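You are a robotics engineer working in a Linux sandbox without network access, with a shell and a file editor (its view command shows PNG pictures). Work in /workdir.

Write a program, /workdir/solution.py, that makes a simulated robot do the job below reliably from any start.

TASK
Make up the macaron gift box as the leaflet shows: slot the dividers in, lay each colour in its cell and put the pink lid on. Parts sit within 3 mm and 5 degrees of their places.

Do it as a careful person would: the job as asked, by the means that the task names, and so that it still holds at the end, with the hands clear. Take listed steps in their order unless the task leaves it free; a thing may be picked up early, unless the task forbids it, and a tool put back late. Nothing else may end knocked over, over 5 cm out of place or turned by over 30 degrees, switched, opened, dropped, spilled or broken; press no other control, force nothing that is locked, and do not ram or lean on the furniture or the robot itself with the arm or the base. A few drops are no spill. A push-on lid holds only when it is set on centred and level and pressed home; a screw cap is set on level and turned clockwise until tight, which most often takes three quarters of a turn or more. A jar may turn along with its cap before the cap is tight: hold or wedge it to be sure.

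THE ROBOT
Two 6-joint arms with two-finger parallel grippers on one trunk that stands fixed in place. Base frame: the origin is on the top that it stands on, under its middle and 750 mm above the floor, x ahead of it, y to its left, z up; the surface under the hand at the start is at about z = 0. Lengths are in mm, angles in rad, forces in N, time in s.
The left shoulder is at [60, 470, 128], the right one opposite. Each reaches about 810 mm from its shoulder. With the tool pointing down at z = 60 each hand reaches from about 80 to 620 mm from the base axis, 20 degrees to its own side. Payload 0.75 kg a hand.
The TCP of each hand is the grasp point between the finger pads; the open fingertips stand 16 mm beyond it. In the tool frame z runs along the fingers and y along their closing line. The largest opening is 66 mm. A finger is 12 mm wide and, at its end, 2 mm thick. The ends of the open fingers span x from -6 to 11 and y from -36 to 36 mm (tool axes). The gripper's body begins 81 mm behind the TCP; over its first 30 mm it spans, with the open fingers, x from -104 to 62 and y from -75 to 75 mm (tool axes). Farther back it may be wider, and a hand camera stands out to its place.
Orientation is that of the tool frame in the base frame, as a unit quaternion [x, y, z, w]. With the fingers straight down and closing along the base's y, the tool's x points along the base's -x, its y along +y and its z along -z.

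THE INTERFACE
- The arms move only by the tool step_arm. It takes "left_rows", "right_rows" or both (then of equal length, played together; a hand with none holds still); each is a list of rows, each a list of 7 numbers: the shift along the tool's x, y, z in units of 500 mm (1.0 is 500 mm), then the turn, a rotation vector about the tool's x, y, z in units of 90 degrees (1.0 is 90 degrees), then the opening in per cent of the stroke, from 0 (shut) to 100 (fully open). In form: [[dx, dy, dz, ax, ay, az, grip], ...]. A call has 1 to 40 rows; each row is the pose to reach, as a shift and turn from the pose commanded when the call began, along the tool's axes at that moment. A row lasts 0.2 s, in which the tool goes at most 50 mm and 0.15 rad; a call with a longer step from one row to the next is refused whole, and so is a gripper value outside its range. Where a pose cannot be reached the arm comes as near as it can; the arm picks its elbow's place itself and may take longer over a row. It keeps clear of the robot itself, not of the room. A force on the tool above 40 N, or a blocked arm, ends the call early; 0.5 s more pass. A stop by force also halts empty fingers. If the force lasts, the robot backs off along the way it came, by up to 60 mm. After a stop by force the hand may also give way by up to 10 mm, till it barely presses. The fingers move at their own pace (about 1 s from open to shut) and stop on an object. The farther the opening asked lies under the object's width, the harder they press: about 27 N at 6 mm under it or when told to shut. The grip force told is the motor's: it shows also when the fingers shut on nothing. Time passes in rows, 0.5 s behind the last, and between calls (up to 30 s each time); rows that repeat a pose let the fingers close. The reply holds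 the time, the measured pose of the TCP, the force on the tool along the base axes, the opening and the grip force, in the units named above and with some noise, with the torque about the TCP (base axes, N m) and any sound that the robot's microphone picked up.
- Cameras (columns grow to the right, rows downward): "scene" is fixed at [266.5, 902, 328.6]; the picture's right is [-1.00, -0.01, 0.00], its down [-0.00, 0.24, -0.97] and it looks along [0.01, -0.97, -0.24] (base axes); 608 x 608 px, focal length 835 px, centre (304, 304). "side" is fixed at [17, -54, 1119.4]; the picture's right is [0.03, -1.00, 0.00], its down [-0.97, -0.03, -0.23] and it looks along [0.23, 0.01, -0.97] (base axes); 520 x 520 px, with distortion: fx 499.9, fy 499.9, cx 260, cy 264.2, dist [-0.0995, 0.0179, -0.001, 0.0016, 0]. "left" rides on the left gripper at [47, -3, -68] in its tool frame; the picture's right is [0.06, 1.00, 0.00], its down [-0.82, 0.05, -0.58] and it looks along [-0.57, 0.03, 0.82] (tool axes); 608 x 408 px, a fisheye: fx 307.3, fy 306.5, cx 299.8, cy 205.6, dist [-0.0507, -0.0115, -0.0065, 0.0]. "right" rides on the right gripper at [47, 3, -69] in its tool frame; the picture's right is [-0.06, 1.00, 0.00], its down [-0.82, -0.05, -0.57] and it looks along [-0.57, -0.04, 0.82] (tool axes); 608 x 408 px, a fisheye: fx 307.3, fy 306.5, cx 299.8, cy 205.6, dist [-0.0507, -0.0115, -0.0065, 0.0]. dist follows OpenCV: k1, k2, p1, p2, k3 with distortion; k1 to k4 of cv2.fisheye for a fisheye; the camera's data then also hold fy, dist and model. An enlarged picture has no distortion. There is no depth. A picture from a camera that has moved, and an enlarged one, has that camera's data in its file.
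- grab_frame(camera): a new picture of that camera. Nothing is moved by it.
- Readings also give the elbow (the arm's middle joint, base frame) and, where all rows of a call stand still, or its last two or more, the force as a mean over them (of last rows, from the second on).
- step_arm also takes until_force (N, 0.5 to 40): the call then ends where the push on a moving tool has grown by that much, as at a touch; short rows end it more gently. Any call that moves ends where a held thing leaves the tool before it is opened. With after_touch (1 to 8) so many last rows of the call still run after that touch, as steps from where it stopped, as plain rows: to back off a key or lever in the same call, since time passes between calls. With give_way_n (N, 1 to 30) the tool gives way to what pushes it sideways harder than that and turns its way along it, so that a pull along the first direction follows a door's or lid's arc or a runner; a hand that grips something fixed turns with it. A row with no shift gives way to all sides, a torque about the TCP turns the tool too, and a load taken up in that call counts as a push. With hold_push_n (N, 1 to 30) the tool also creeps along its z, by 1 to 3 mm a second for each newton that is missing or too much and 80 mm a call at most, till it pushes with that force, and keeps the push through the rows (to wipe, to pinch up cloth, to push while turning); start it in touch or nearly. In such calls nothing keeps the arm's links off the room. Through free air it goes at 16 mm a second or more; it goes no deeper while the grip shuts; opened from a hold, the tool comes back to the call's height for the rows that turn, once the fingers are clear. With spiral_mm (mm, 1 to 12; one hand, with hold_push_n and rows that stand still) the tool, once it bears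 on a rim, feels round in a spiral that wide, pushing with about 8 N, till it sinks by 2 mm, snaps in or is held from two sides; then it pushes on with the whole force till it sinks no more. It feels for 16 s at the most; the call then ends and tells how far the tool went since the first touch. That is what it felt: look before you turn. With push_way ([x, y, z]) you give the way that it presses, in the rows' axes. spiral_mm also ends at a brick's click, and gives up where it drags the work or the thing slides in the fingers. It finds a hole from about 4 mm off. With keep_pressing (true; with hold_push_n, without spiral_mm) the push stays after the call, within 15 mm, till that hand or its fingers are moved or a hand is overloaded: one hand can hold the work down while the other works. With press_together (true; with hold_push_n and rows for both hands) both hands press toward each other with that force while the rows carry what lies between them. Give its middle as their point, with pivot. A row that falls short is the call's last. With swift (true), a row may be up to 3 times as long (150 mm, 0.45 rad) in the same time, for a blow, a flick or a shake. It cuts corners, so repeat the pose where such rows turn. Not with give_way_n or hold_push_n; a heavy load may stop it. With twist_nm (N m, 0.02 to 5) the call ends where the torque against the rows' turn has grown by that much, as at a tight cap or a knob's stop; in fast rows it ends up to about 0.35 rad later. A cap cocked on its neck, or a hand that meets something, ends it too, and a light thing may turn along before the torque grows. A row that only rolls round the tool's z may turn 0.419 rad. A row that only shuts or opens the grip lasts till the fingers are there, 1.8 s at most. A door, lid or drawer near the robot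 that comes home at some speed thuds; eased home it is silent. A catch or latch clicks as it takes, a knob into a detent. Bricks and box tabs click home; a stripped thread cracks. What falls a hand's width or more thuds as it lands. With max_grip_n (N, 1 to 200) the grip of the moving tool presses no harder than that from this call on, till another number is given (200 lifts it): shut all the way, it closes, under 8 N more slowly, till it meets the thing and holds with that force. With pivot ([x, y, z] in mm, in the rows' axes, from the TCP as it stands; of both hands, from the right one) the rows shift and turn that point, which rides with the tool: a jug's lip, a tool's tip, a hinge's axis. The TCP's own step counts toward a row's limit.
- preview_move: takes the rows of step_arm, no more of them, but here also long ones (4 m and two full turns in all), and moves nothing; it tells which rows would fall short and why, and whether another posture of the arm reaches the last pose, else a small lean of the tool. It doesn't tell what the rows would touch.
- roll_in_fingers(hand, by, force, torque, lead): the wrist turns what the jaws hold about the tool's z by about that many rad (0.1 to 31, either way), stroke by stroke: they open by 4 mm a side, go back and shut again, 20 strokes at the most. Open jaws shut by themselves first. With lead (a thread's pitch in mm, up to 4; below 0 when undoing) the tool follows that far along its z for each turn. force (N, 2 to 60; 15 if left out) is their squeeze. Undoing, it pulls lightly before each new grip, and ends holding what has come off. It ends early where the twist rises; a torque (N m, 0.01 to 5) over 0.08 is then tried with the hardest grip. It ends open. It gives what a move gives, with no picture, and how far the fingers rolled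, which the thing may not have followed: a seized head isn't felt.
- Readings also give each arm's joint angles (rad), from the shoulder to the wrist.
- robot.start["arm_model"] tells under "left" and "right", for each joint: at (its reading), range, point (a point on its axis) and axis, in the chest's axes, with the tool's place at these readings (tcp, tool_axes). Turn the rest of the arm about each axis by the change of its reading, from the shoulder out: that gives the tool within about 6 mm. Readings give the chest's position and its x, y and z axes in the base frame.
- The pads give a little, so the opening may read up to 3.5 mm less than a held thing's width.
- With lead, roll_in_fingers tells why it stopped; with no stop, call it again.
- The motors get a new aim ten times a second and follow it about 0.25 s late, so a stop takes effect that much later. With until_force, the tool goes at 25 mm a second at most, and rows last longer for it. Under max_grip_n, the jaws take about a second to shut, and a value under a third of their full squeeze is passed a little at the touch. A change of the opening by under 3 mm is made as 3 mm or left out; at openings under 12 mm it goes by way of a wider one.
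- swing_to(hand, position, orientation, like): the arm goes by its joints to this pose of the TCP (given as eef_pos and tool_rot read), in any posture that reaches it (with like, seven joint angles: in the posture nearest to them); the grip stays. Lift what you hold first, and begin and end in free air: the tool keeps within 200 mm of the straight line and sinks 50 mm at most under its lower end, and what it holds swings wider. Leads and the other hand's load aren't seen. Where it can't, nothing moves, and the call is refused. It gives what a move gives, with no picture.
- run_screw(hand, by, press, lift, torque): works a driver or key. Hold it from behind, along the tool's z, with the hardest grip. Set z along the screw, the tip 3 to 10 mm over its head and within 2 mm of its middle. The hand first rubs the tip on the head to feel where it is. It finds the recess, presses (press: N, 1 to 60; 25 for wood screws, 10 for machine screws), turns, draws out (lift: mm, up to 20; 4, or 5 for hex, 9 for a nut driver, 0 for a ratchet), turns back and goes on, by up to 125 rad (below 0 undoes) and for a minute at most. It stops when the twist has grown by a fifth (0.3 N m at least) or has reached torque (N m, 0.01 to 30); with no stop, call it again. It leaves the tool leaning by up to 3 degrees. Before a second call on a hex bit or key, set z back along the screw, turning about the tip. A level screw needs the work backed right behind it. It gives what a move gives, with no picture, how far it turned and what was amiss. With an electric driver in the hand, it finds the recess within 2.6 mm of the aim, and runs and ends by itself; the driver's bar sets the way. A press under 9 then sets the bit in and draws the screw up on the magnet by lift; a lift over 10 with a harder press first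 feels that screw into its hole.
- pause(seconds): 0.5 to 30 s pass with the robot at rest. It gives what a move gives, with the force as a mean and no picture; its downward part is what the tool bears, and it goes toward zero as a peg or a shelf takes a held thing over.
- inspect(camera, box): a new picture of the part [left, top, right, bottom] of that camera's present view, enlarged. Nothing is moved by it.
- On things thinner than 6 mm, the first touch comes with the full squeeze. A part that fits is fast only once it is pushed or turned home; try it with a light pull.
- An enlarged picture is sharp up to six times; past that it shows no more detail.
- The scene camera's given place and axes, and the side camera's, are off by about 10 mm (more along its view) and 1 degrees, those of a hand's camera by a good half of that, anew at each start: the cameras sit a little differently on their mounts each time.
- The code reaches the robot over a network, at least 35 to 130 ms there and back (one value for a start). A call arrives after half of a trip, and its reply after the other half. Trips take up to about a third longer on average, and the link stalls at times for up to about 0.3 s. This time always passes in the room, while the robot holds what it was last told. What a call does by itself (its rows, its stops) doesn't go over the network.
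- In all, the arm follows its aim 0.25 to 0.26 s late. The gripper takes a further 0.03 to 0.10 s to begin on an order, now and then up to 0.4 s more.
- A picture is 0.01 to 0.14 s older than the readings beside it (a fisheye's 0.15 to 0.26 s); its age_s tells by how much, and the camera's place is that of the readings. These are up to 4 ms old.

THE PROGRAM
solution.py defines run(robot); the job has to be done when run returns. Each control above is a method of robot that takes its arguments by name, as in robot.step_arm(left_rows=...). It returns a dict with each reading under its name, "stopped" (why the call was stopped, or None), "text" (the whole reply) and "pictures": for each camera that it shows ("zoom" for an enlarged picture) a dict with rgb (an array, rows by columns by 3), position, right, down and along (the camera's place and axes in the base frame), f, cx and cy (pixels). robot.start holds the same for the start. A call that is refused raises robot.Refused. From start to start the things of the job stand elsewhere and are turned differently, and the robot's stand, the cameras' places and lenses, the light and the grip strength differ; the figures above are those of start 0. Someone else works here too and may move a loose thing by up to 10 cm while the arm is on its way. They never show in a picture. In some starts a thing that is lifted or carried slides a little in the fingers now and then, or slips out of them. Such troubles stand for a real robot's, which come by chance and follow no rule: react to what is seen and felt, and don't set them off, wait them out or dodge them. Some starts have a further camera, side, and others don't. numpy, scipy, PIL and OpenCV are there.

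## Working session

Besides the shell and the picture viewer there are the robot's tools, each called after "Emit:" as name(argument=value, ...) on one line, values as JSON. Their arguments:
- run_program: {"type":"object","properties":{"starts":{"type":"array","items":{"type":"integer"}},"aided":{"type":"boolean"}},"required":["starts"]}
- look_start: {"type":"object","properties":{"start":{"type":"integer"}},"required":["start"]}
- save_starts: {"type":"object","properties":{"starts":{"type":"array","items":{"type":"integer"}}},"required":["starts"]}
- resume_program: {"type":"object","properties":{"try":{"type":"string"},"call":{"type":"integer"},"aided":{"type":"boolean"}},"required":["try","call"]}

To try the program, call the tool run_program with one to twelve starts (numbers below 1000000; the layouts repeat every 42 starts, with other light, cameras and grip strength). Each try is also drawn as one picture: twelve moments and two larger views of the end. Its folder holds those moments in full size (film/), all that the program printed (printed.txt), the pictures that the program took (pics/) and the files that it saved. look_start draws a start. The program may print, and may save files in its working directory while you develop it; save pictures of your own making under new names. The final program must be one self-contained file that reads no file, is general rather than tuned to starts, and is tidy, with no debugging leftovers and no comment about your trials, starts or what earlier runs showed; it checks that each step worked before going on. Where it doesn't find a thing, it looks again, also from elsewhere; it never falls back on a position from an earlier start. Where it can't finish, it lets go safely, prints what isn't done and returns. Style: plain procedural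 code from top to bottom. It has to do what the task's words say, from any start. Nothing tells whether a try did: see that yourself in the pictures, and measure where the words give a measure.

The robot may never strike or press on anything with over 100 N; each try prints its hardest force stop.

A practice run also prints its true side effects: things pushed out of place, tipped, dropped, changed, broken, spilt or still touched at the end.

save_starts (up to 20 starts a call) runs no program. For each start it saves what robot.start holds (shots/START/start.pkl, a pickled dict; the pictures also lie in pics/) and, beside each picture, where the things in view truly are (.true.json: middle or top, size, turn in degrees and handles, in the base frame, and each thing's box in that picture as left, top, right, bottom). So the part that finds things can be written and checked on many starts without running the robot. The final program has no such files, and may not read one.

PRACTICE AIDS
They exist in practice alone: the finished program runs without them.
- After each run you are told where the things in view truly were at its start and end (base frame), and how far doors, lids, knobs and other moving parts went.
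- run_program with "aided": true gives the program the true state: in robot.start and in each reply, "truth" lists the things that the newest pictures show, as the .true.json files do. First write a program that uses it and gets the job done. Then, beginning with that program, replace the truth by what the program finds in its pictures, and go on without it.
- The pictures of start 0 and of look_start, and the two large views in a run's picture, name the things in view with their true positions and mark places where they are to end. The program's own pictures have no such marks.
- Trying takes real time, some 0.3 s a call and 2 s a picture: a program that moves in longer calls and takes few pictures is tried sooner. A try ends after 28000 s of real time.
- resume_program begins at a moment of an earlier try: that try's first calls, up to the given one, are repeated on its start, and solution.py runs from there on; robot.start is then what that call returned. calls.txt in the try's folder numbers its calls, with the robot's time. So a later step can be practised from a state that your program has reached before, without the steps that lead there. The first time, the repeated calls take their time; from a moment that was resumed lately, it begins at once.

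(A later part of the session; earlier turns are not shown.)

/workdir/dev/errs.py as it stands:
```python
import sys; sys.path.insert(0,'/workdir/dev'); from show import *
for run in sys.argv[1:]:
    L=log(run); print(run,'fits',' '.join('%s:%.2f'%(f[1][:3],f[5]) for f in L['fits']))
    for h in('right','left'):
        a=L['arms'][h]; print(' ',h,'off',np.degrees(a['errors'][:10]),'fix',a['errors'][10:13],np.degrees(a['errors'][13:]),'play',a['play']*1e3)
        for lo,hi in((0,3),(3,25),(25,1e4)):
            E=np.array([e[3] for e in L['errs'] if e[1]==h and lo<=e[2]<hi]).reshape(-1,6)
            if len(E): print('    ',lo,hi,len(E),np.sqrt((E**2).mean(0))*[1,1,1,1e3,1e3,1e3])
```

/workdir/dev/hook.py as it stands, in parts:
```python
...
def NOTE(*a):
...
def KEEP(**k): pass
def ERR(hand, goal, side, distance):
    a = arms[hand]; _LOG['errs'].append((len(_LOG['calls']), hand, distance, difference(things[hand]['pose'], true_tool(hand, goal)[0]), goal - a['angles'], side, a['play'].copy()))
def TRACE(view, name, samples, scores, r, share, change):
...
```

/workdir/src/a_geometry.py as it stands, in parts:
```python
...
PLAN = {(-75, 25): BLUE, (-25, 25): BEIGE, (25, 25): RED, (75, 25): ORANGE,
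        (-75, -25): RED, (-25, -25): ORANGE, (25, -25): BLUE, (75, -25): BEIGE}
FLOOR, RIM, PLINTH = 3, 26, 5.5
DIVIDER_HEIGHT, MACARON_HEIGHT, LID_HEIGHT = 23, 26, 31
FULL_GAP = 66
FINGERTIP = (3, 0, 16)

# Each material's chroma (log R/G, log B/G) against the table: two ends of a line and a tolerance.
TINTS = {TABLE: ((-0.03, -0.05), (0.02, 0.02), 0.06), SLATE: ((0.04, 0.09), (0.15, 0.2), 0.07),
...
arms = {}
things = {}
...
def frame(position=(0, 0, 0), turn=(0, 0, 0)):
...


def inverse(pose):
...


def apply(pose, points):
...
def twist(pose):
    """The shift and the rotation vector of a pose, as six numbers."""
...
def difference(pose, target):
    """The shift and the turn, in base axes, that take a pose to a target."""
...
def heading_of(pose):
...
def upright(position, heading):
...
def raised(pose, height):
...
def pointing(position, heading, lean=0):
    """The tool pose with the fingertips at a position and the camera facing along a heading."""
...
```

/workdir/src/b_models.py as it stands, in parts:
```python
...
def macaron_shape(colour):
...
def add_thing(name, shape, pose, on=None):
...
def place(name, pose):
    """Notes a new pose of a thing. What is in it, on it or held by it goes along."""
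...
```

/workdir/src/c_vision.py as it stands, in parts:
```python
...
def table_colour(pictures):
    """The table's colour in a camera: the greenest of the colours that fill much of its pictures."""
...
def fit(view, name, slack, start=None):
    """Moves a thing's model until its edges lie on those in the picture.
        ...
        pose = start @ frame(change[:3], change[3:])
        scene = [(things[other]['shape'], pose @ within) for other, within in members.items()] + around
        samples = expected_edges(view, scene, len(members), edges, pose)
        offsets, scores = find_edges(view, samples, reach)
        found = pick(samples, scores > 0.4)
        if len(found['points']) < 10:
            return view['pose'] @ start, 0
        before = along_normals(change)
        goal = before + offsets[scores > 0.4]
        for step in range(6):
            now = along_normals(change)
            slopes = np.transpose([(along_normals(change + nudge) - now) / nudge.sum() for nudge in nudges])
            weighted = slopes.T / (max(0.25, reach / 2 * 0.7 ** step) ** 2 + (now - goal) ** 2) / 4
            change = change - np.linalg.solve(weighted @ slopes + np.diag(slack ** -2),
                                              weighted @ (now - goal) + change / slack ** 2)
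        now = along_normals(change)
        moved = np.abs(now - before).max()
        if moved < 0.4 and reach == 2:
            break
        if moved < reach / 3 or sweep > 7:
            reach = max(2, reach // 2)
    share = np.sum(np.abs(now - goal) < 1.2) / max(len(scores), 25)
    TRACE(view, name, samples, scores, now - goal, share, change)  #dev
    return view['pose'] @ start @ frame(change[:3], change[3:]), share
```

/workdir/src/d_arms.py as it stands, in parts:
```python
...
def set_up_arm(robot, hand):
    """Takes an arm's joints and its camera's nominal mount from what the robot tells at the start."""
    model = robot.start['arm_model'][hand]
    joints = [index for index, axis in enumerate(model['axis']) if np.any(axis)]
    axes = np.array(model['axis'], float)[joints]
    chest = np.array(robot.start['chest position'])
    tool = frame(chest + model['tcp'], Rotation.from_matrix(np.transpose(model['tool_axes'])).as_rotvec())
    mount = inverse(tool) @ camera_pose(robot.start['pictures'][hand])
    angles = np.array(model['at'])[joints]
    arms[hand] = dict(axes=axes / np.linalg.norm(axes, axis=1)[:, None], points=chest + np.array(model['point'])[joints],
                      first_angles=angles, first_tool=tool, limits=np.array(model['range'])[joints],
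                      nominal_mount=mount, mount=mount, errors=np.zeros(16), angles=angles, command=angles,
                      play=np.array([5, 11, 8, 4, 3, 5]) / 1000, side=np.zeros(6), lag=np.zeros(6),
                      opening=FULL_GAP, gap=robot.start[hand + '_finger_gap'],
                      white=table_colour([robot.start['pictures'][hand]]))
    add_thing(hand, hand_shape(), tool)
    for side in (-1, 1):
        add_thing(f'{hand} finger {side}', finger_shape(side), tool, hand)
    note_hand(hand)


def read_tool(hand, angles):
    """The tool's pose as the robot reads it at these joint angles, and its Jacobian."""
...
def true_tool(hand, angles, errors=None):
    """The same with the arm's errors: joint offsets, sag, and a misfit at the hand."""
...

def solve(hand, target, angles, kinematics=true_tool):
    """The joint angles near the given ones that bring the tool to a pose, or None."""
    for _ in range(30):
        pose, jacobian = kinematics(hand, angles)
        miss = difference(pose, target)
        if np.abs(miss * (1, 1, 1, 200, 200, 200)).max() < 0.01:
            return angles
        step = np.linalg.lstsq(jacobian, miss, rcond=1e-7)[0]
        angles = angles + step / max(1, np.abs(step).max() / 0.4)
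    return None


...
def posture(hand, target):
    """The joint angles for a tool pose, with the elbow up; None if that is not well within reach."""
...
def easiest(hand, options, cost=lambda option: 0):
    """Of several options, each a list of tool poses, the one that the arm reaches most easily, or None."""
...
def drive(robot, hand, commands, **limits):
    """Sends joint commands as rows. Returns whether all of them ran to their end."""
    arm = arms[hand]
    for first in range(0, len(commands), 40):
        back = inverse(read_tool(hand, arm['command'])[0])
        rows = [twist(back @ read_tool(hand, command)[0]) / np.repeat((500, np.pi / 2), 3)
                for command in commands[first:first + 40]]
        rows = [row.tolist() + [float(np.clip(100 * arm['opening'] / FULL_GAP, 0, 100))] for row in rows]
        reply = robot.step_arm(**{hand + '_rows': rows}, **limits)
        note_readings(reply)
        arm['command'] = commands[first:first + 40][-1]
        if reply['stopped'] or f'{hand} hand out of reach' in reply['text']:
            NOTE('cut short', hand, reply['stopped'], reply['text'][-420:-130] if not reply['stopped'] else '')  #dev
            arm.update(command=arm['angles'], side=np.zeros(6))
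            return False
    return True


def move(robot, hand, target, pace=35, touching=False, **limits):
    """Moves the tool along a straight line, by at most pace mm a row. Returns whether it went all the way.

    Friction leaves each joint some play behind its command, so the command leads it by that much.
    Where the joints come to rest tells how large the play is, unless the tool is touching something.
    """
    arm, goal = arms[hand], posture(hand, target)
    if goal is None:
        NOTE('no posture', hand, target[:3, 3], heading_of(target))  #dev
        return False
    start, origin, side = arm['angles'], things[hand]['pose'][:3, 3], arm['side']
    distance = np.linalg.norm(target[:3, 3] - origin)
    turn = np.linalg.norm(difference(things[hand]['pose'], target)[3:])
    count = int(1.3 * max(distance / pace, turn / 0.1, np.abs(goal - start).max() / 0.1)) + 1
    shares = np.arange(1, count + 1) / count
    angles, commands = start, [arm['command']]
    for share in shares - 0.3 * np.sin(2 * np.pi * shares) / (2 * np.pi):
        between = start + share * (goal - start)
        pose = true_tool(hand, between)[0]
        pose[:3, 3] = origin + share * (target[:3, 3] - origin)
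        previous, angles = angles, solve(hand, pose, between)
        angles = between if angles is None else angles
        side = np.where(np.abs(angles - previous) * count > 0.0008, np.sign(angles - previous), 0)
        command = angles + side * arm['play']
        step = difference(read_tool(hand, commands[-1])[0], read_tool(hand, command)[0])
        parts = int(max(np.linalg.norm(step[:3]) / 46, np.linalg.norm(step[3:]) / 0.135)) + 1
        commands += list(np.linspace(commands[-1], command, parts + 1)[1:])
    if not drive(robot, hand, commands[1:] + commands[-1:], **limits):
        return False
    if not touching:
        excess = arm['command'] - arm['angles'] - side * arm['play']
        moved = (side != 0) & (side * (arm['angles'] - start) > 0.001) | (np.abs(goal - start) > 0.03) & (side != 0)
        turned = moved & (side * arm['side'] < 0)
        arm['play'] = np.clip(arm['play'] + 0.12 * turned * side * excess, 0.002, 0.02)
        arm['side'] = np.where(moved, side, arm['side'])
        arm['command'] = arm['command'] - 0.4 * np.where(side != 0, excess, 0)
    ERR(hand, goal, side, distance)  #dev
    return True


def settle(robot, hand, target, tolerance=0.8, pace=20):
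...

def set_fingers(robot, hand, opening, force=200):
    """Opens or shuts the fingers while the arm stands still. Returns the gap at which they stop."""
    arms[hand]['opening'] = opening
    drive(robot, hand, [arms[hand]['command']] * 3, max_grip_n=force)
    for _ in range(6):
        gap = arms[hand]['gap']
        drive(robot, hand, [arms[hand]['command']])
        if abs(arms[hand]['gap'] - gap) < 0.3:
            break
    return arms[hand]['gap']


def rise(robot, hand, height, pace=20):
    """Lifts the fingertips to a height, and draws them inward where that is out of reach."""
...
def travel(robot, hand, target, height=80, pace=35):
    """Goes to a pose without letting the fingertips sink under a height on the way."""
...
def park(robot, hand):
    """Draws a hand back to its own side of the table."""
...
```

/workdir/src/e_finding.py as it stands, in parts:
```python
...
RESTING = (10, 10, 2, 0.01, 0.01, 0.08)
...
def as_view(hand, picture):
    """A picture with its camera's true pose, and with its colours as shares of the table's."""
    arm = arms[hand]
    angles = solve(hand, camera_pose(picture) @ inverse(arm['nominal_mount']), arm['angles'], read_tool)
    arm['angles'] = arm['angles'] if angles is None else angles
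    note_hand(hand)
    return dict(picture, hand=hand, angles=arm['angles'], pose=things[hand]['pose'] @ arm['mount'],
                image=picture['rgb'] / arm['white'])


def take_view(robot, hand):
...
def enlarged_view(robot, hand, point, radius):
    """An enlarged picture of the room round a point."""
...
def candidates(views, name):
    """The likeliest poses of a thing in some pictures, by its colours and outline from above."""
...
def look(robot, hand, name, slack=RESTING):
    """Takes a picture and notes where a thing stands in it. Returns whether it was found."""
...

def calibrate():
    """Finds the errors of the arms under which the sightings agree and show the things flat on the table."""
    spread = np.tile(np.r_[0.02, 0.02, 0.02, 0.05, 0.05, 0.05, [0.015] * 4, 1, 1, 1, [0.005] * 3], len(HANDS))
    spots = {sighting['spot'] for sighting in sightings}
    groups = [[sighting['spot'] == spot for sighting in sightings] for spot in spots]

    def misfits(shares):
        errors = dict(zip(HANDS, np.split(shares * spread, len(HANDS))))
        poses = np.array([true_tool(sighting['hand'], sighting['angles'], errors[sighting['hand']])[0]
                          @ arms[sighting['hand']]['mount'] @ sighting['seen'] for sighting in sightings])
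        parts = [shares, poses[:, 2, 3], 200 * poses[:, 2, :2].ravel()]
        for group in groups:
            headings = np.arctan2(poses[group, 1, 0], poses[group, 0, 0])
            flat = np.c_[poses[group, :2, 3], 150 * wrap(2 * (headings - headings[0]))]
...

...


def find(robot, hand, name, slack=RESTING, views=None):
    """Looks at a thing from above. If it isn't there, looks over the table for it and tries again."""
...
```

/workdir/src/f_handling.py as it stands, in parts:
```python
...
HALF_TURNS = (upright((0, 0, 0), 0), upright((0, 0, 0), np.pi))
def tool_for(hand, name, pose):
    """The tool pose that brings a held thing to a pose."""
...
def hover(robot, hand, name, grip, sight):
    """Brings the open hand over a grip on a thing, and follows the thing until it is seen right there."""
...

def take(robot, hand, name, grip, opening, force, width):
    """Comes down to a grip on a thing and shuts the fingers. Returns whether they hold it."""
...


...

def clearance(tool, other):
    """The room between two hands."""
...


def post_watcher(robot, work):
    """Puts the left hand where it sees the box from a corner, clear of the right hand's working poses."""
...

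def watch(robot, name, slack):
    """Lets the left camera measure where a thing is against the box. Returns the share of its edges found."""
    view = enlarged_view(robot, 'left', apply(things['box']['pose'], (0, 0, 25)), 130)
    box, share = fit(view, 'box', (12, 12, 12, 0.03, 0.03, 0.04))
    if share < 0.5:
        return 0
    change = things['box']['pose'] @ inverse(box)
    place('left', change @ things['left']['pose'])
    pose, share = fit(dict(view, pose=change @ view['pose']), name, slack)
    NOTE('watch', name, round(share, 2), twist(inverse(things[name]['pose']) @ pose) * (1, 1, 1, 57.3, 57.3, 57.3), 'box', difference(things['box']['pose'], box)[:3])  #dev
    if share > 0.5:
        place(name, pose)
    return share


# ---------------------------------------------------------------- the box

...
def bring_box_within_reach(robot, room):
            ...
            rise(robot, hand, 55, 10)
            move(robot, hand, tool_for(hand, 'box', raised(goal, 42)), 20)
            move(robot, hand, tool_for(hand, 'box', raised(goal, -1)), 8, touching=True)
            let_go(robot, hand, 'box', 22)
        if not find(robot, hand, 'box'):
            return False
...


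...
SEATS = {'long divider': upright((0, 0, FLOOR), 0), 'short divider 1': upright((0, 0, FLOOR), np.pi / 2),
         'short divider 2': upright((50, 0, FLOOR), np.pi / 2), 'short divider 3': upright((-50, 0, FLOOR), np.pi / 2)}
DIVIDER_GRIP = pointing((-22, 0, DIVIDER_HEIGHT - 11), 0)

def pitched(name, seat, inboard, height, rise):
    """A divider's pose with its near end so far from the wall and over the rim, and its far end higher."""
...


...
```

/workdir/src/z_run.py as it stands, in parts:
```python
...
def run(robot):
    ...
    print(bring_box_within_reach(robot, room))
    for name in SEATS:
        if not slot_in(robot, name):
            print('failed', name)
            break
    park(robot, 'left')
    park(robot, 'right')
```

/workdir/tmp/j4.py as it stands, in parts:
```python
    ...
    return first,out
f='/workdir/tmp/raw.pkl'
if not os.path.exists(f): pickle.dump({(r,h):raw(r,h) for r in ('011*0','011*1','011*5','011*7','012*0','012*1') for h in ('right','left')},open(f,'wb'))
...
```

```bash
cd /workdir && cat > tmp/ed.py <<'E'
def sub(f,a,b):
    f='/workdir/src/'+f; s=open(f).read(); assert s.count(a)==1,(f,a[:60],s.count(a)); open(f,'w').write(s.replace(a,b))
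def between(f,a,b,new):
    f='/workdir/src/'+f; s=open(f).read(); i=s.index(a); j=s.index(b,i) if b else len(s); open(f,'w').write(s[:i]+new+s[j:])
E
python3 - <<'E'
import sys; sys.path.insert(0,'/workdir/tmp'); from ed import *
sub('d_arms.py',"""                      nominal_mount=mount, mount=mount, errors=np.zeros(16), angles=angles, command=angles,
                      play=np.array([5, 11, 8, 4, 3, 5]) / 1000, side=np.zeros(6), lag=np.zeros(6),
                      opening=FULL_GAP, gap=robot.start[hand + '_finger_gap'],
                      white=table_colour([robot.start['pictures'][hand]]))
""","""                      mount=mount, errors=np.zeros(16), angles=angles, command=None, moves=10, opening=FULL_GAP,
                      gap=robot.start[hand + '_finger_gap'], white=table_colour([robot.start['pictures'][hand]]))
    arms[hand]['command'] = angles + 0.85 * droop(hand, angles)
""")
sub('d_arms.py',"def solve(hand,",'''def droop(hand, angles):
    """How far the commands have to lead the joints to bear the arm's own weight."""
    levers = read_tool(hand, angles)[1][2] / 500
    return np.array([0, 0.028 * levers[1] - 0.01 * levers[2], 0.015 * levers[2], 0, 0, 0])


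def solve(hand,''')
sub('d_arms.py',"arm.update(command=arm['angles'], side=np.zeros(6))","arm.update(command=arm['angles'] + 0.5 * droop(hand, arm['angles']), moves=0)")
between('d_arms.py',"def move(robot","def set_fingers",'''def move(robot, hand, target, pace=35, touching=False, **limits):
    """Moves the tool along a straight line, by at most pace mm a row. Returns whether it went all the way.

    Friction leaves each joint some play behind its command, so the command leads it by that much.
    Where the joints come to rest corrects the known command, unless the tool is touching something.
    """
    arm, goal = arms[hand], posture(hand, target)
    if goal is None:
        NOTE('no posture', hand, target[:3, 3], heading_of(target))  #dev
        return False
    start, origin = arm['angles'], things[hand]['pose'][:3, 3]
    distance = np.linalg.norm(target[:3, 3] - origin)
    turn = np.linalg.norm(difference(things[hand]['pose'], target)[3:])
    count = int(1.3 * max(distance / pace, turn / 0.1, np.abs(goal - start).max() / 0.1)) + 1
    shares = np.arange(1, count + 1) / count
    angles, commands = start, [arm['command']]
    for share in shares - 0.5 * np.sin(2 * np.pi * shares) / (2 * np.pi):
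        between = start + share * (goal - start)
        pose = true_tool(hand, between)[0]
        pose[:3, 3] = origin + share * (target[:3, 3] - origin)
        previous, angles = angles, solve(hand, pose, between)
        angles = between if angles is None else angles
        command = angles + droop(hand, angles) + PLAY * np.clip((angles - previous) * count / 0.002, -1, 1)
        step = difference(read_tool(hand, commands[-1])[0], read_tool(hand, command)[0])
        parts = int(max(np.linalg.norm(step[:3]) / 46, np.linalg.norm(step[3:]) / 0.135)) + 1
        commands += list(np.linspace(commands[-1], command, parts + 1)[1:])
    if not drive(robot, hand, commands[1:] + commands[-1:], **limits):
        return False
    if not touching:
        arm['moves'] += 1
        arm['command'] = arm['command'] - max(0.06, 0.7 / arm['moves']) * np.clip(goal - arm['angles'], -0.02, 0.02)
    ERR(hand, goal, touching, distance)  #dev
    return True


def settle(robot, hand, target, tolerance=(0.8, 1.2), pace=20):
    """Moves in free air, and corrects until the tool is within a tolerance sideways and in height."""
    for _ in range(6):
        if not move(robot, hand, target, pace):
            return False
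        miss = difference(things[hand]['pose'], target)
        if np.linalg.norm(miss[:2]) < tolerance[0] and abs(miss[2]) < tolerance[1] and np.abs(miss[3:]).max() < 0.008:
            break
    return True


''')
sub('a_geometry.py',"FINGERTIP = (3, 0, 16)\n","FINGERTIP = (3, 0, 16)\nPLAY = np.array([5, 11, 7.8, 1.5, 1.6, 5.1]) / 1000\n")
between('e_finding.py',"    arm = arms[hand]\n    angles = solve(hand, camera_pose","    return dict(picture, hand","    arm = arms[hand]\n")
sub('c_vision.py',"""            weighted = slopes.T / (max(0.25, reach / 2 * 0.7 ** step) ** 2 + (now - goal) ** 2) / 4
""","""            weighted = slopes.T / (np.maximum(0.25 * rough, reach / 2 * 0.7 ** step) ** 2 + (now - goal) ** 2) / 4
""")
sub('c_vision.py',"""        goal = before + offsets[scores > 0.4]
""","""        goal = before + offsets[scores > 0.4]
        rough = np.maximum(1, 0.5 * view['f'] / np.linalg.norm(found['seen'], axis=1))
""")
sub('c_vision.py',"np.abs(now - goal) < 1.2)","np.abs(now - goal) < 1.2 * rough)")
sub('e_finding.py',"def calibrate():",'''def refine(view, name, slack, least=0.55):
    """Corrects a thing's pose from a picture that should show it. Returns whether it is about there."""
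    pose, share = fit(view, name, slack)
    NOTE('refine', view['hand'], name, round(share, 2), twist(inverse(things[name]['pose']) @ pose) * (1, 1, 1, 57.3, 57.3, 57.3))  #dev
    if share > least:
        place(name, pose)
    return share > least


def calibrate():''')
E
sed -i "s/def ERR(hand, goal, side, distance):/def ERR(hand, goal, touching, distance):/; s/goal - a\['angles'\], side, a\['play'\].copy()))/goal - a['angles'], touching))/" dev/hook.py
sed -i "s/,'play',a\['play'\]\*1e3)/)/; s/if e\[1\]==h and/if e[1]==h and not e[5] and/" dev/errs.py
python3 - <<'E'
import sys; sys.path.insert(0,'/workdir/tmp'); from ed import *
between('f_handling.py',"def take(robot","def clearance",'''def pinch(hand, name, grip):
    """Notes that a thing is held, square between the pads."""
    miss = twist(inverse(things[hand]['pose']) @ things[name]['pose'] @ grip) * (1, 0, 1, 0, 1, 0)
    place(name, things[hand]['pose'] @ frame(miss[:3], miss[3:]) @ inverse(grip))
    things[name].update(on=hand, touches=things[name]['touches'] + 1)


def take(robot, hand, name, grip, opening, force, width):
    """Comes down to a grip on a thing and shuts the fingers. Returns whether they hold it."""
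    target = things[name]['pose'] @ grip
    arms[hand]['opening'] = opening
    if not move(robot, hand, raised(target, 20), 20):
        return False
    move(robot, hand, target, 8, touching=True)
    if abs(things[hand]['pose'][2, 3] - target[2, 3]) < 5:
        settle(robot, hand, target, (1.2, 1), 8)
        gap = set_fingers(robot, hand, 0, force)
        NOTE('take', name, gap, twist(inverse(things[hand]['pose']) @ target)[:3])  #dev
        if width[0] < gap < width[1]:
            pinch(hand, name, grip)
            return True
        set_fingers(robot, hand, opening)
    rise(robot, hand, 70)
    return False


def carry(robot, name, pose, pace=5):
    """Moves a held thing to a pose where it may touch something."""
    hand = things[name]['on']
    done = move(robot, hand, tool_for(hand, name, pose), pace, touching=True)
    NOTE('carry', twist(inverse(pose) @ things[name]['pose']) * (1, 1, 1, 57.3, 57.3, 57.3), arms[hand]['gap'])  #dev
    return done


def let_go(robot, name, opening, on=None):
    """Opens the fingers a little and lifts them clear."""
    hand = things[name]['on']
    things[name]['on'] = on
    set_fingers(robot, hand, opening)
    rise(robot, hand, apply(things[hand]['pose'], FINGERTIP)[2] + 25, 10)
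    arms[hand]['opening'] = FULL_GAP
    rise(robot, hand, 85)


''')
between('f_handling.py',"def watch(robot","# ---------------------------------------------------------------- the box",'''def watch(robot, name, slack):
    """Lets the left camera measure where a thing is against the box. Returns whether it saw both."""
    view = enlarged_view(robot, 'left', apply(things['box']['pose'], (0, 0, 25)), 130)
    box, share = fit(view, 'box', (12, 12, 12, 0.03, 0.03, 0.04))
    NOTE('watch box', round(share, 2), difference(things['box']['pose'], box) * (1, 1, 1, 57.3, 57.3, 57.3))  #dev
    if share < 0.55:
        return False
    change = things['box']['pose'] @ inverse(box)
    place('left', change @ things['left']['pose'])
    return refine(dict(view, pose=change @ view['pose']), name, slack)


''')
sub('f_handling.py',"""            move(robot, hand, tool_for(hand, 'box', raised(goal, 42)), 20)
            move(robot, hand, tool_for(hand, 'box', raised(goal, -1)), 8, touching=True)
            let_go(robot, hand, 'box', 22)
""","""            carry(robot, 'box', raised(goal, 42), 20)
            carry(robot, 'box', raised(goal, -1), 8)
            let_go(robot, 'box', 22)
""")
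between('f_handling.py',"def pitched(",None,'''def half_length(name):
    return things[name]['shape']['edges'][..., 0].max()


def pitched(name, seat, inboard, height, slope):
    """A divider's pose with its near end so far from the wall and over the rim, and its far end higher by slope."""
    half = half_length(name)
    corner = frame((inboard - half - 0.5, 0, RIM - FLOOR + height), (0, -slope / (2 * half), 0))
    return things['box']['pose'] @ seat @ corner @ frame((half, 0, 0))


def end_heights(name):
    """How high a divider's two lower corners are over the box's floor."""
    corners = [(-half_length(name), 0, 0), (half_length(name), 0, 0)]
    return apply(inverse(things['box']['pose']) @ things[name]['pose'], corners)[:, 2] - FLOOR


def see_divider_in_rack(robot, name):
    return look(robot, 'right', 'rack') and refine(take_view(robot, 'right'), name, (3, 0.7, 0.5, 0.02, 0.005, 0.01))


def line_up_divider(robot, name, seat):
    """Holds a divider just over its slot, and measures it there from above and from the side."""
    for _ in range(3):
        move(robot, 'right', tool_for('right', name, pitched(name, seat, 2.3, 7, 14)), 15)
        pinch('right', name, DIVIDER_GRIP)
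        if not (refine(take_view(robot, 'right'), 'box', (2, 2, 1, 0.005, 0.005, 0.015))
                and watch(robot, name, (5, 0.3, 5, 0.005, 0.08, 0.003))):
            return False
        miss = twist(inverse(pitched(name, seat, 2.3, 7, 14)) @ things[name]['pose'])
        if np.abs(miss * (1, 1, 1, 50, 100, 100)).max() < 3:
            return True
    return False


def feed_divider(robot, name, seat):
    """Dips a divider's near end between its ribs, draws it against the wall and lets the far end follow."""
    loose = (5, 0.7, 5, 0.01, 0.08, 0.01)
    carry(robot, name, pitched(name, seat, 2.3, -7, 14))
    if end_heights(name)[0] > DIVIDER_HEIGHT - 4:
        return False
    carry(robot, name, pitched(name, seat, -1.5, -7, 14))
    carry(robot, name, pitched(name, seat, -2.5, -9, 0))
    if not watch(robot, name, loose) or end_heights(name).max() > DIVIDER_HEIGHT - 4:
        return False
    for depth in (1.5, 5):
        carry(robot, name, raised(things['box']['pose'] @ seat, -depth))
        if watch(robot, name, loose) and end_heights(name).max() < 1.5:
            return True
    return False


def slot_in(robot, name):
    seats = [SEATS[name] @ turn for turn in HALF_TURNS]
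    works = [[pitched(name, seat, 2.3, 30, 14) @ DIVIDER_GRIP] for seat in seats]
    work = easiest('right', works)
    seat = seats[work is works[1]]
    post_watcher(robot, work)
    grips = [[raised(things[name]['pose'] @ turn @ DIVIDER_GRIP, 55), work[0]] for turn in HALF_TURNS]
    place(name, things[name]['pose'] @ HALF_TURNS[easiest('right', grips) is grips[1]])
    if not hover(robot, 'right', name, DIVIDER_GRIP, lambda: see_divider_in_rack(robot, name)):
        return False
    if not take(robot, 'right', name, DIVIDER_GRIP, 20, 200, (0.35, 4)):
        return False
    rise(robot, 'right', 45, 8)
    travel(robot, 'right', tool_for('right', name, pitched(name, seat, 48.5 - half_length(name), 45, 14)))
    look(robot, 'right', 'box')
    for _ in range(4):
        if line_up_divider(robot, name, seat) and feed_divider(robot, name, seat):
            break
        NOTE('again', end_heights(name))  #dev
        rise(robot, 'right', 55, 8)
    let_go(robot, name, 14)
    watch(robot, name, (2, 0.5, 4, 0.01, 0.04, 0.005))
    NOTE('left at', end_heights(name))  #dev
    if end_heights(name).max() > 2:
        return False
    place(name, things['box']['pose'] @ seat)
    things[name]['on'] = 'box'
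    return look(robot, 'right', 'box')


# ---------------------------------------------------------------- the macarons

MACARON_GRIP = pointing((0, 0, MACARON_HEIGHT - 10), 0)


def in_box(point):
    return np.all(np.abs(apply(inverse(things['box']['pose']), point)[:2]) < (102, 52))


def see_macaron(robot, name):
    view = take_view(robot, 'left')
    slack = (8, 8, 2, 0.001, 0.001, 0.001)
    if refine(view, name, slack, 0.5):
        return True
    for pose in candidates([view], name)[:2]:
        place(name, upright(pose[:3, 3], heading_of(things[name]['pose'])))
        if not in_box(pose[:3, 3]) and refine(view, name, slack, 0.5):
            return True
    return False


def lay_macaron(robot, cell, views, taken):
    name = f'macaron {cell}'
    add_thing(name, macaron_shape(PLAN[cell]), frame())
    seats = [upright(cell + (FLOOR,), heading) for heading in np.pi / 4 * np.arange(1, 8, 2)]
    works = [[raised(things['box']['pose'] @ seat @ MACARON_GRIP, 60)] for seat in seats]
    work = easiest('left', works)
    seat = seats[[option is work for option in works].index(True)]
    spots = [pose[:3, 3] for pose in candidates(views, name)
             if all(np.linalg.norm(pose[:3, 3] - spot) > 25 for spot in taken)]
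    NOTE('macaron', cell, PLAN[cell], np.array(spots).tolist())  #dev
    grips = [[raised(upright(spots[0], heading) @ MACARON_GRIP, 55), work[0]] for heading in np.arange(0, 6.2, 0.26)]
    place(name, raised(easiest('left', grips)[0], -55) @ inverse(MACARON_GRIP))
    taken.append(spots[0])
    if not hover(robot, 'left', name, MACARON_GRIP, lambda: see_macaron(robot, name)):
        return False
    if not take(robot, 'left', name, MACARON_GRIP, 56, 3, (33, 43)):
        return False
    rise(robot, 'left', 62, 10)
    travel(robot, 'left', tool_for('left', name, raised(things['box']['pose'] @ seat, 75)), 62, 25)
    look(robot, 'left', 'box')
    move(robot, 'left', tool_for('left', name, raised(things['box']['pose'] @ seat, 31)), 15)
    view = take_view(robot, 'left')
    refine(view, name, (3, 0.5, 3, 0.001, 0.001, 0.001))
    refine(view, 'box', (2, 2, 1, 0.005, 0.005, 0.015))
    carry(robot, name, raised(things['box']['pose'] @ seat, 12))
    settle(robot, 'left', tool_for('left', name, raised(things['box']['pose'] @ seat, 2.5)), (0.7, 1.2), 5)
    refine(take_view(robot, 'left'), 'box', (1, 1, 1, 0.005, 0.005, 0.01))
    NOTE('release', twist(inverse(things['box']['pose'] @ seat) @ things[name]['pose'])[:3])  #dev
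    let_go(robot, name, 46, 'box')
    place(name, things['box']['pose'] @ seat)
    view = take_view(robot, 'left')
    refine(view, 'box', RESTING)
    refine(view, name, (3, 3, 0.3, 0.001, 0.001, 0.001))
    NOTE('lies', apply(inverse(things['box']['pose']), things[name]['pose'][:3, 3]) - (cell + (FLOOR,)))  #dev
    return True


# ---------------------------------------------------------------- the lid

LID_GRIP = pointing((0, 0, LID_HEIGHT + 3.5), np.pi / 2)


def put_lid_on(robot):
    seats = [frame((0, 0, PLINTH)) @ turn for turn in HALF_TURNS]
    works = [[raised(things['box']['pose'] @ seat @ LID_GRIP, 45)] for seat in seats]
    work = easiest('right', works)
    seat = seats[work is works[1]]
    post_watcher(robot, work)
    find(robot, 'right', 'box')
    grips = [[raised(things['lid']['pose'] @ turn @ LID_GRIP, 55), work[0]] for turn in HALF_TURNS]
    place('lid', things['lid']['pose'] @ HALF_TURNS[easiest('right', grips) is grips[1]])
    if not hover(robot, 'right', 'lid', LID_GRIP, lambda: look(robot, 'right', 'lid')):
        return False
    if not take(robot, 'right', 'lid', LID_GRIP, 40, 200, (5, 25)):
        return False
    rise(robot, 'right', 80, 10)
    move(robot, 'right', tool_for('right', 'lid', raised(things['box']['pose'] @ seat, 42)), 25)
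    refine(take_view(robot, 'right'), 'lid', (2, 2, 2, 0.02, 0.02, 0.02), 2)
    for _ in range(2):
        watch(robot, 'lid', (5, 5, 5, 0.04, 0.04, 0.04))
        move(robot, 'right', tool_for('right', 'lid', raised(things['box']['pose'] @ seat, 28)), 10)
        refine(take_view(robot, 'right'), 'box', (2, 2, 1, 0.005, 0.005, 0.015), 2)
    watch(robot, 'lid', (5, 5, 5, 0.04, 0.04, 0.04))
    for height in (12, -2, -10):
        carry(robot, 'lid', raised(things['box']['pose'] @ seat, height))
        watch(robot, 'lid', (5, 5, 5, 0.04, 0.04, 0.04))
        NOTE('lid', twist(inverse(things['box']['pose'] @ seat) @ things['lid']['pose']) * (1, 1, 1, 57.3, 57.3, 57.3))  #dev
    let_go(robot, 'lid', 36)
    watch(robot, 'lid', (5, 5, 5, 0.04, 0.04, 0.04))
    NOTE('lid', twist(inverse(things['box']['pose'] @ seat) @ things['lid']['pose']) * (1, 1, 1, 57.3, 57.3, 57.3))  #dev
    return True
''')
between('z_run.py',"    for name in SEATS:",None,'''    for name in SEATS:
        if not slot_in(robot, name):
            print('failed', name)
            return
    park(robot, 'right')
    taken = []
    for cell in PLAN:
        if not lay_macaron(robot, cell, views, taken):
            print('failed', cell)
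            return
    print(put_lid_on(robot))
    park(robot, 'left')
    park(robot, 'right')
''')
E
dev/build.sh
```

```text
1340 solution.py
```

Emit:
run_program(starts=[0,1])

```text
start 0: the program ran to its end; ended at 328 s after 173 calls; force stops 0; side effects: none; picture: runs/013_start0/film.png
truly, at the start (base frame, mm): gift box middle [252.0, -35.0, 13.0], turned 130.0 degrees; long divider middle [288.0, -325.0, 20.0], turned -86.0 degrees; short divider middle [192.0, -332.0, 20.0], turned -86.0 degrees; short divider middle [224.0, -330.0, 20.0], turned -86.0 degrees; short divider middle [256.0, -327.0, 20.0], turned -86.0 degrees; red macaron middle [297.0, 273.0, 17.0], turned -67.0 degrees; orange macaron middle [393.0, 236.0, 17.0], turned -30.0 degrees; blue macaron middle [201.0, 311.0, 17.0], turned 7.0 degrees; beige macaron middle [259.0, 177.0, 17.0], turned 44.0 degrees; blue macaron middle [326.0, 206.0, 17.0], turned -56.0 degrees; beige macaron middle [268.0, 340.0, 17.0], turned -19.0 degrees; red macaron middle [364.0, 303.0, 17.0], turned 18.0 degrees; orange macaron middle [230.0, 244.0, 17.0], turned 55.0 degrees; gift box lid middle [478.0, -359.0, 26.0], turned 115.0 degrees; square tray middle [297.0, 273.0, 6.0], turned -67.0 degrees; black macaron middle [335.0, 369.0, 17.0], turned -67.0 degrees
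truly, at the end (base frame, mm): gift box middle [246.0, -10.0, 13.0], turned -164.0 degrees; long divider middle [247.0, -10.0, 16.0], turned 16.0 degrees; short divider middle [192.0, -332.0, 20.0], turned -86.0 degrees; short divider middle [224.0, -330.0, 20.0], turned -86.0 degrees; short divider middle [247.0, -9.0, 27.0], turned -75.0 degrees; red macaron middle [297.0, 273.0, 17.0], turned -67.0 degrees; orange macaron middle [393.0, 236.0, 17.0], turned -30.0 degrees; blue macaron middle [201.0, 311.0, 17.0], turned 7.0 degrees; beige macaron middle [259.0, 177.0, 17.0], turned 44.0 degrees; blue macaron middle [326.0, 206.0, 17.0], turned -56.0 degrees; beige macaron middle [268.0, 340.0, 17.0], turned -19.0 degrees; red macaron middle [364.0, 303.0, 17.0], turned 18.0 degrees; orange macaron middle [230.0, 244.0, 17.0], turned 55.0 degrees; gift box lid middle [478.0, -359.0, 26.0], turned 115.0 degrees; square tray middle [297.0, 273.0, 6.0], turned -67.0 degrees; black macaron middle [335.0, 369.0, 17.0], turned -67.0 degrees
True
failed short divider 1

start 1: the program ran to its end; ended at 403 s after 247 calls; force stops 0; side effects: none; picture: runs/013_start1/film.png
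truly, at the start (base frame, mm): gift box middle [445.0, -43.0, 13.0], turned 111.0 degrees; long divider middle [316.0, -350.0, 20.0], turned -80.0 degrees; short divider middle [221.0, -367.0, 20.0], turned -80.0 degrees; short divider middle [253.0, -362.0, 20.0], turned -80.0 degrees; short divider middle [284.0, -356.0, 20.0], turned -80.0 degrees; red macaron middle [303.0, 245.0, 17.0], turned -95.0 degrees; orange macaron middle [370.0, 167.0, 17.0], turned -58.0 degrees; blue macaron middle [237.0, 324.0, 17.0], turned -21.0 degrees; beige macaron middle [225.0, 178.0, 17.0], turned 16.0 degrees; blue macaron middle [298.0, 173.0, 17.0], turned -84.0 degrees; beige macaron middle [309.0, 318.0, 17.0], turned -47.0 degrees; red macaron middle [376.0, 240.0, 17.0], turned -10.0 degrees; orange macaron middle [231.0, 251.0, 17.0], turned 27.0 degrees; gift box lid middle [450.0, -351.0, 26.0], turned -80.0 degrees; square tray middle [303.0, 245.0, 6.0], turned -95.0 degrees; black macaron middle [382.0, 312.0, 17.0], turned -95.0 degrees
truly, at the end (base frame, mm): gift box middle [248.0, -14.0, 13.0], turned -166.0 degrees; long divider middle [248.0, -14.0, 16.0], turned 14.0 degrees; short divider middle [225.0, -367.0, 20.0], turned -79.0 degrees; short divider middle [297.0, -2.0, 16.0], turned -76.0 degrees; short divider middle [249.0, -15.0, 16.0], turned -76.0 degrees; red macaron middle [303.0, 245.0, 17.0], turned -95.0 degrees; orange macaron middle [370.0, 167.0, 17.0], turned -58.0 degrees; blue macaron middle [237.0, 324.0, 17.0], turned -21.0 degrees; beige macaron middle [225.0, 178.0, 17.0], turned 16.0 degrees; blue macaron middle [298.0, 173.0, 17.0], turned -84.0 degrees; beige macaron middle [309.0, 318.0, 17.0], turned -47.0 degrees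; red macaron middle [376.0, 240.0, 17.0], turned -10.0 degrees; orange macaron middle [231.0, 251.0, 17.0], turned 27.0 degrees; gift box lid middle [450.0, -351.0, 26.0], turned -80.0 degrees; black macaron middle [382.0, 312.0, 17.0], turned -95.0 degrees; square tray middle [303.0, 245.0, 6.0], turned -95.0 degrees
True
failed short divider 2
```

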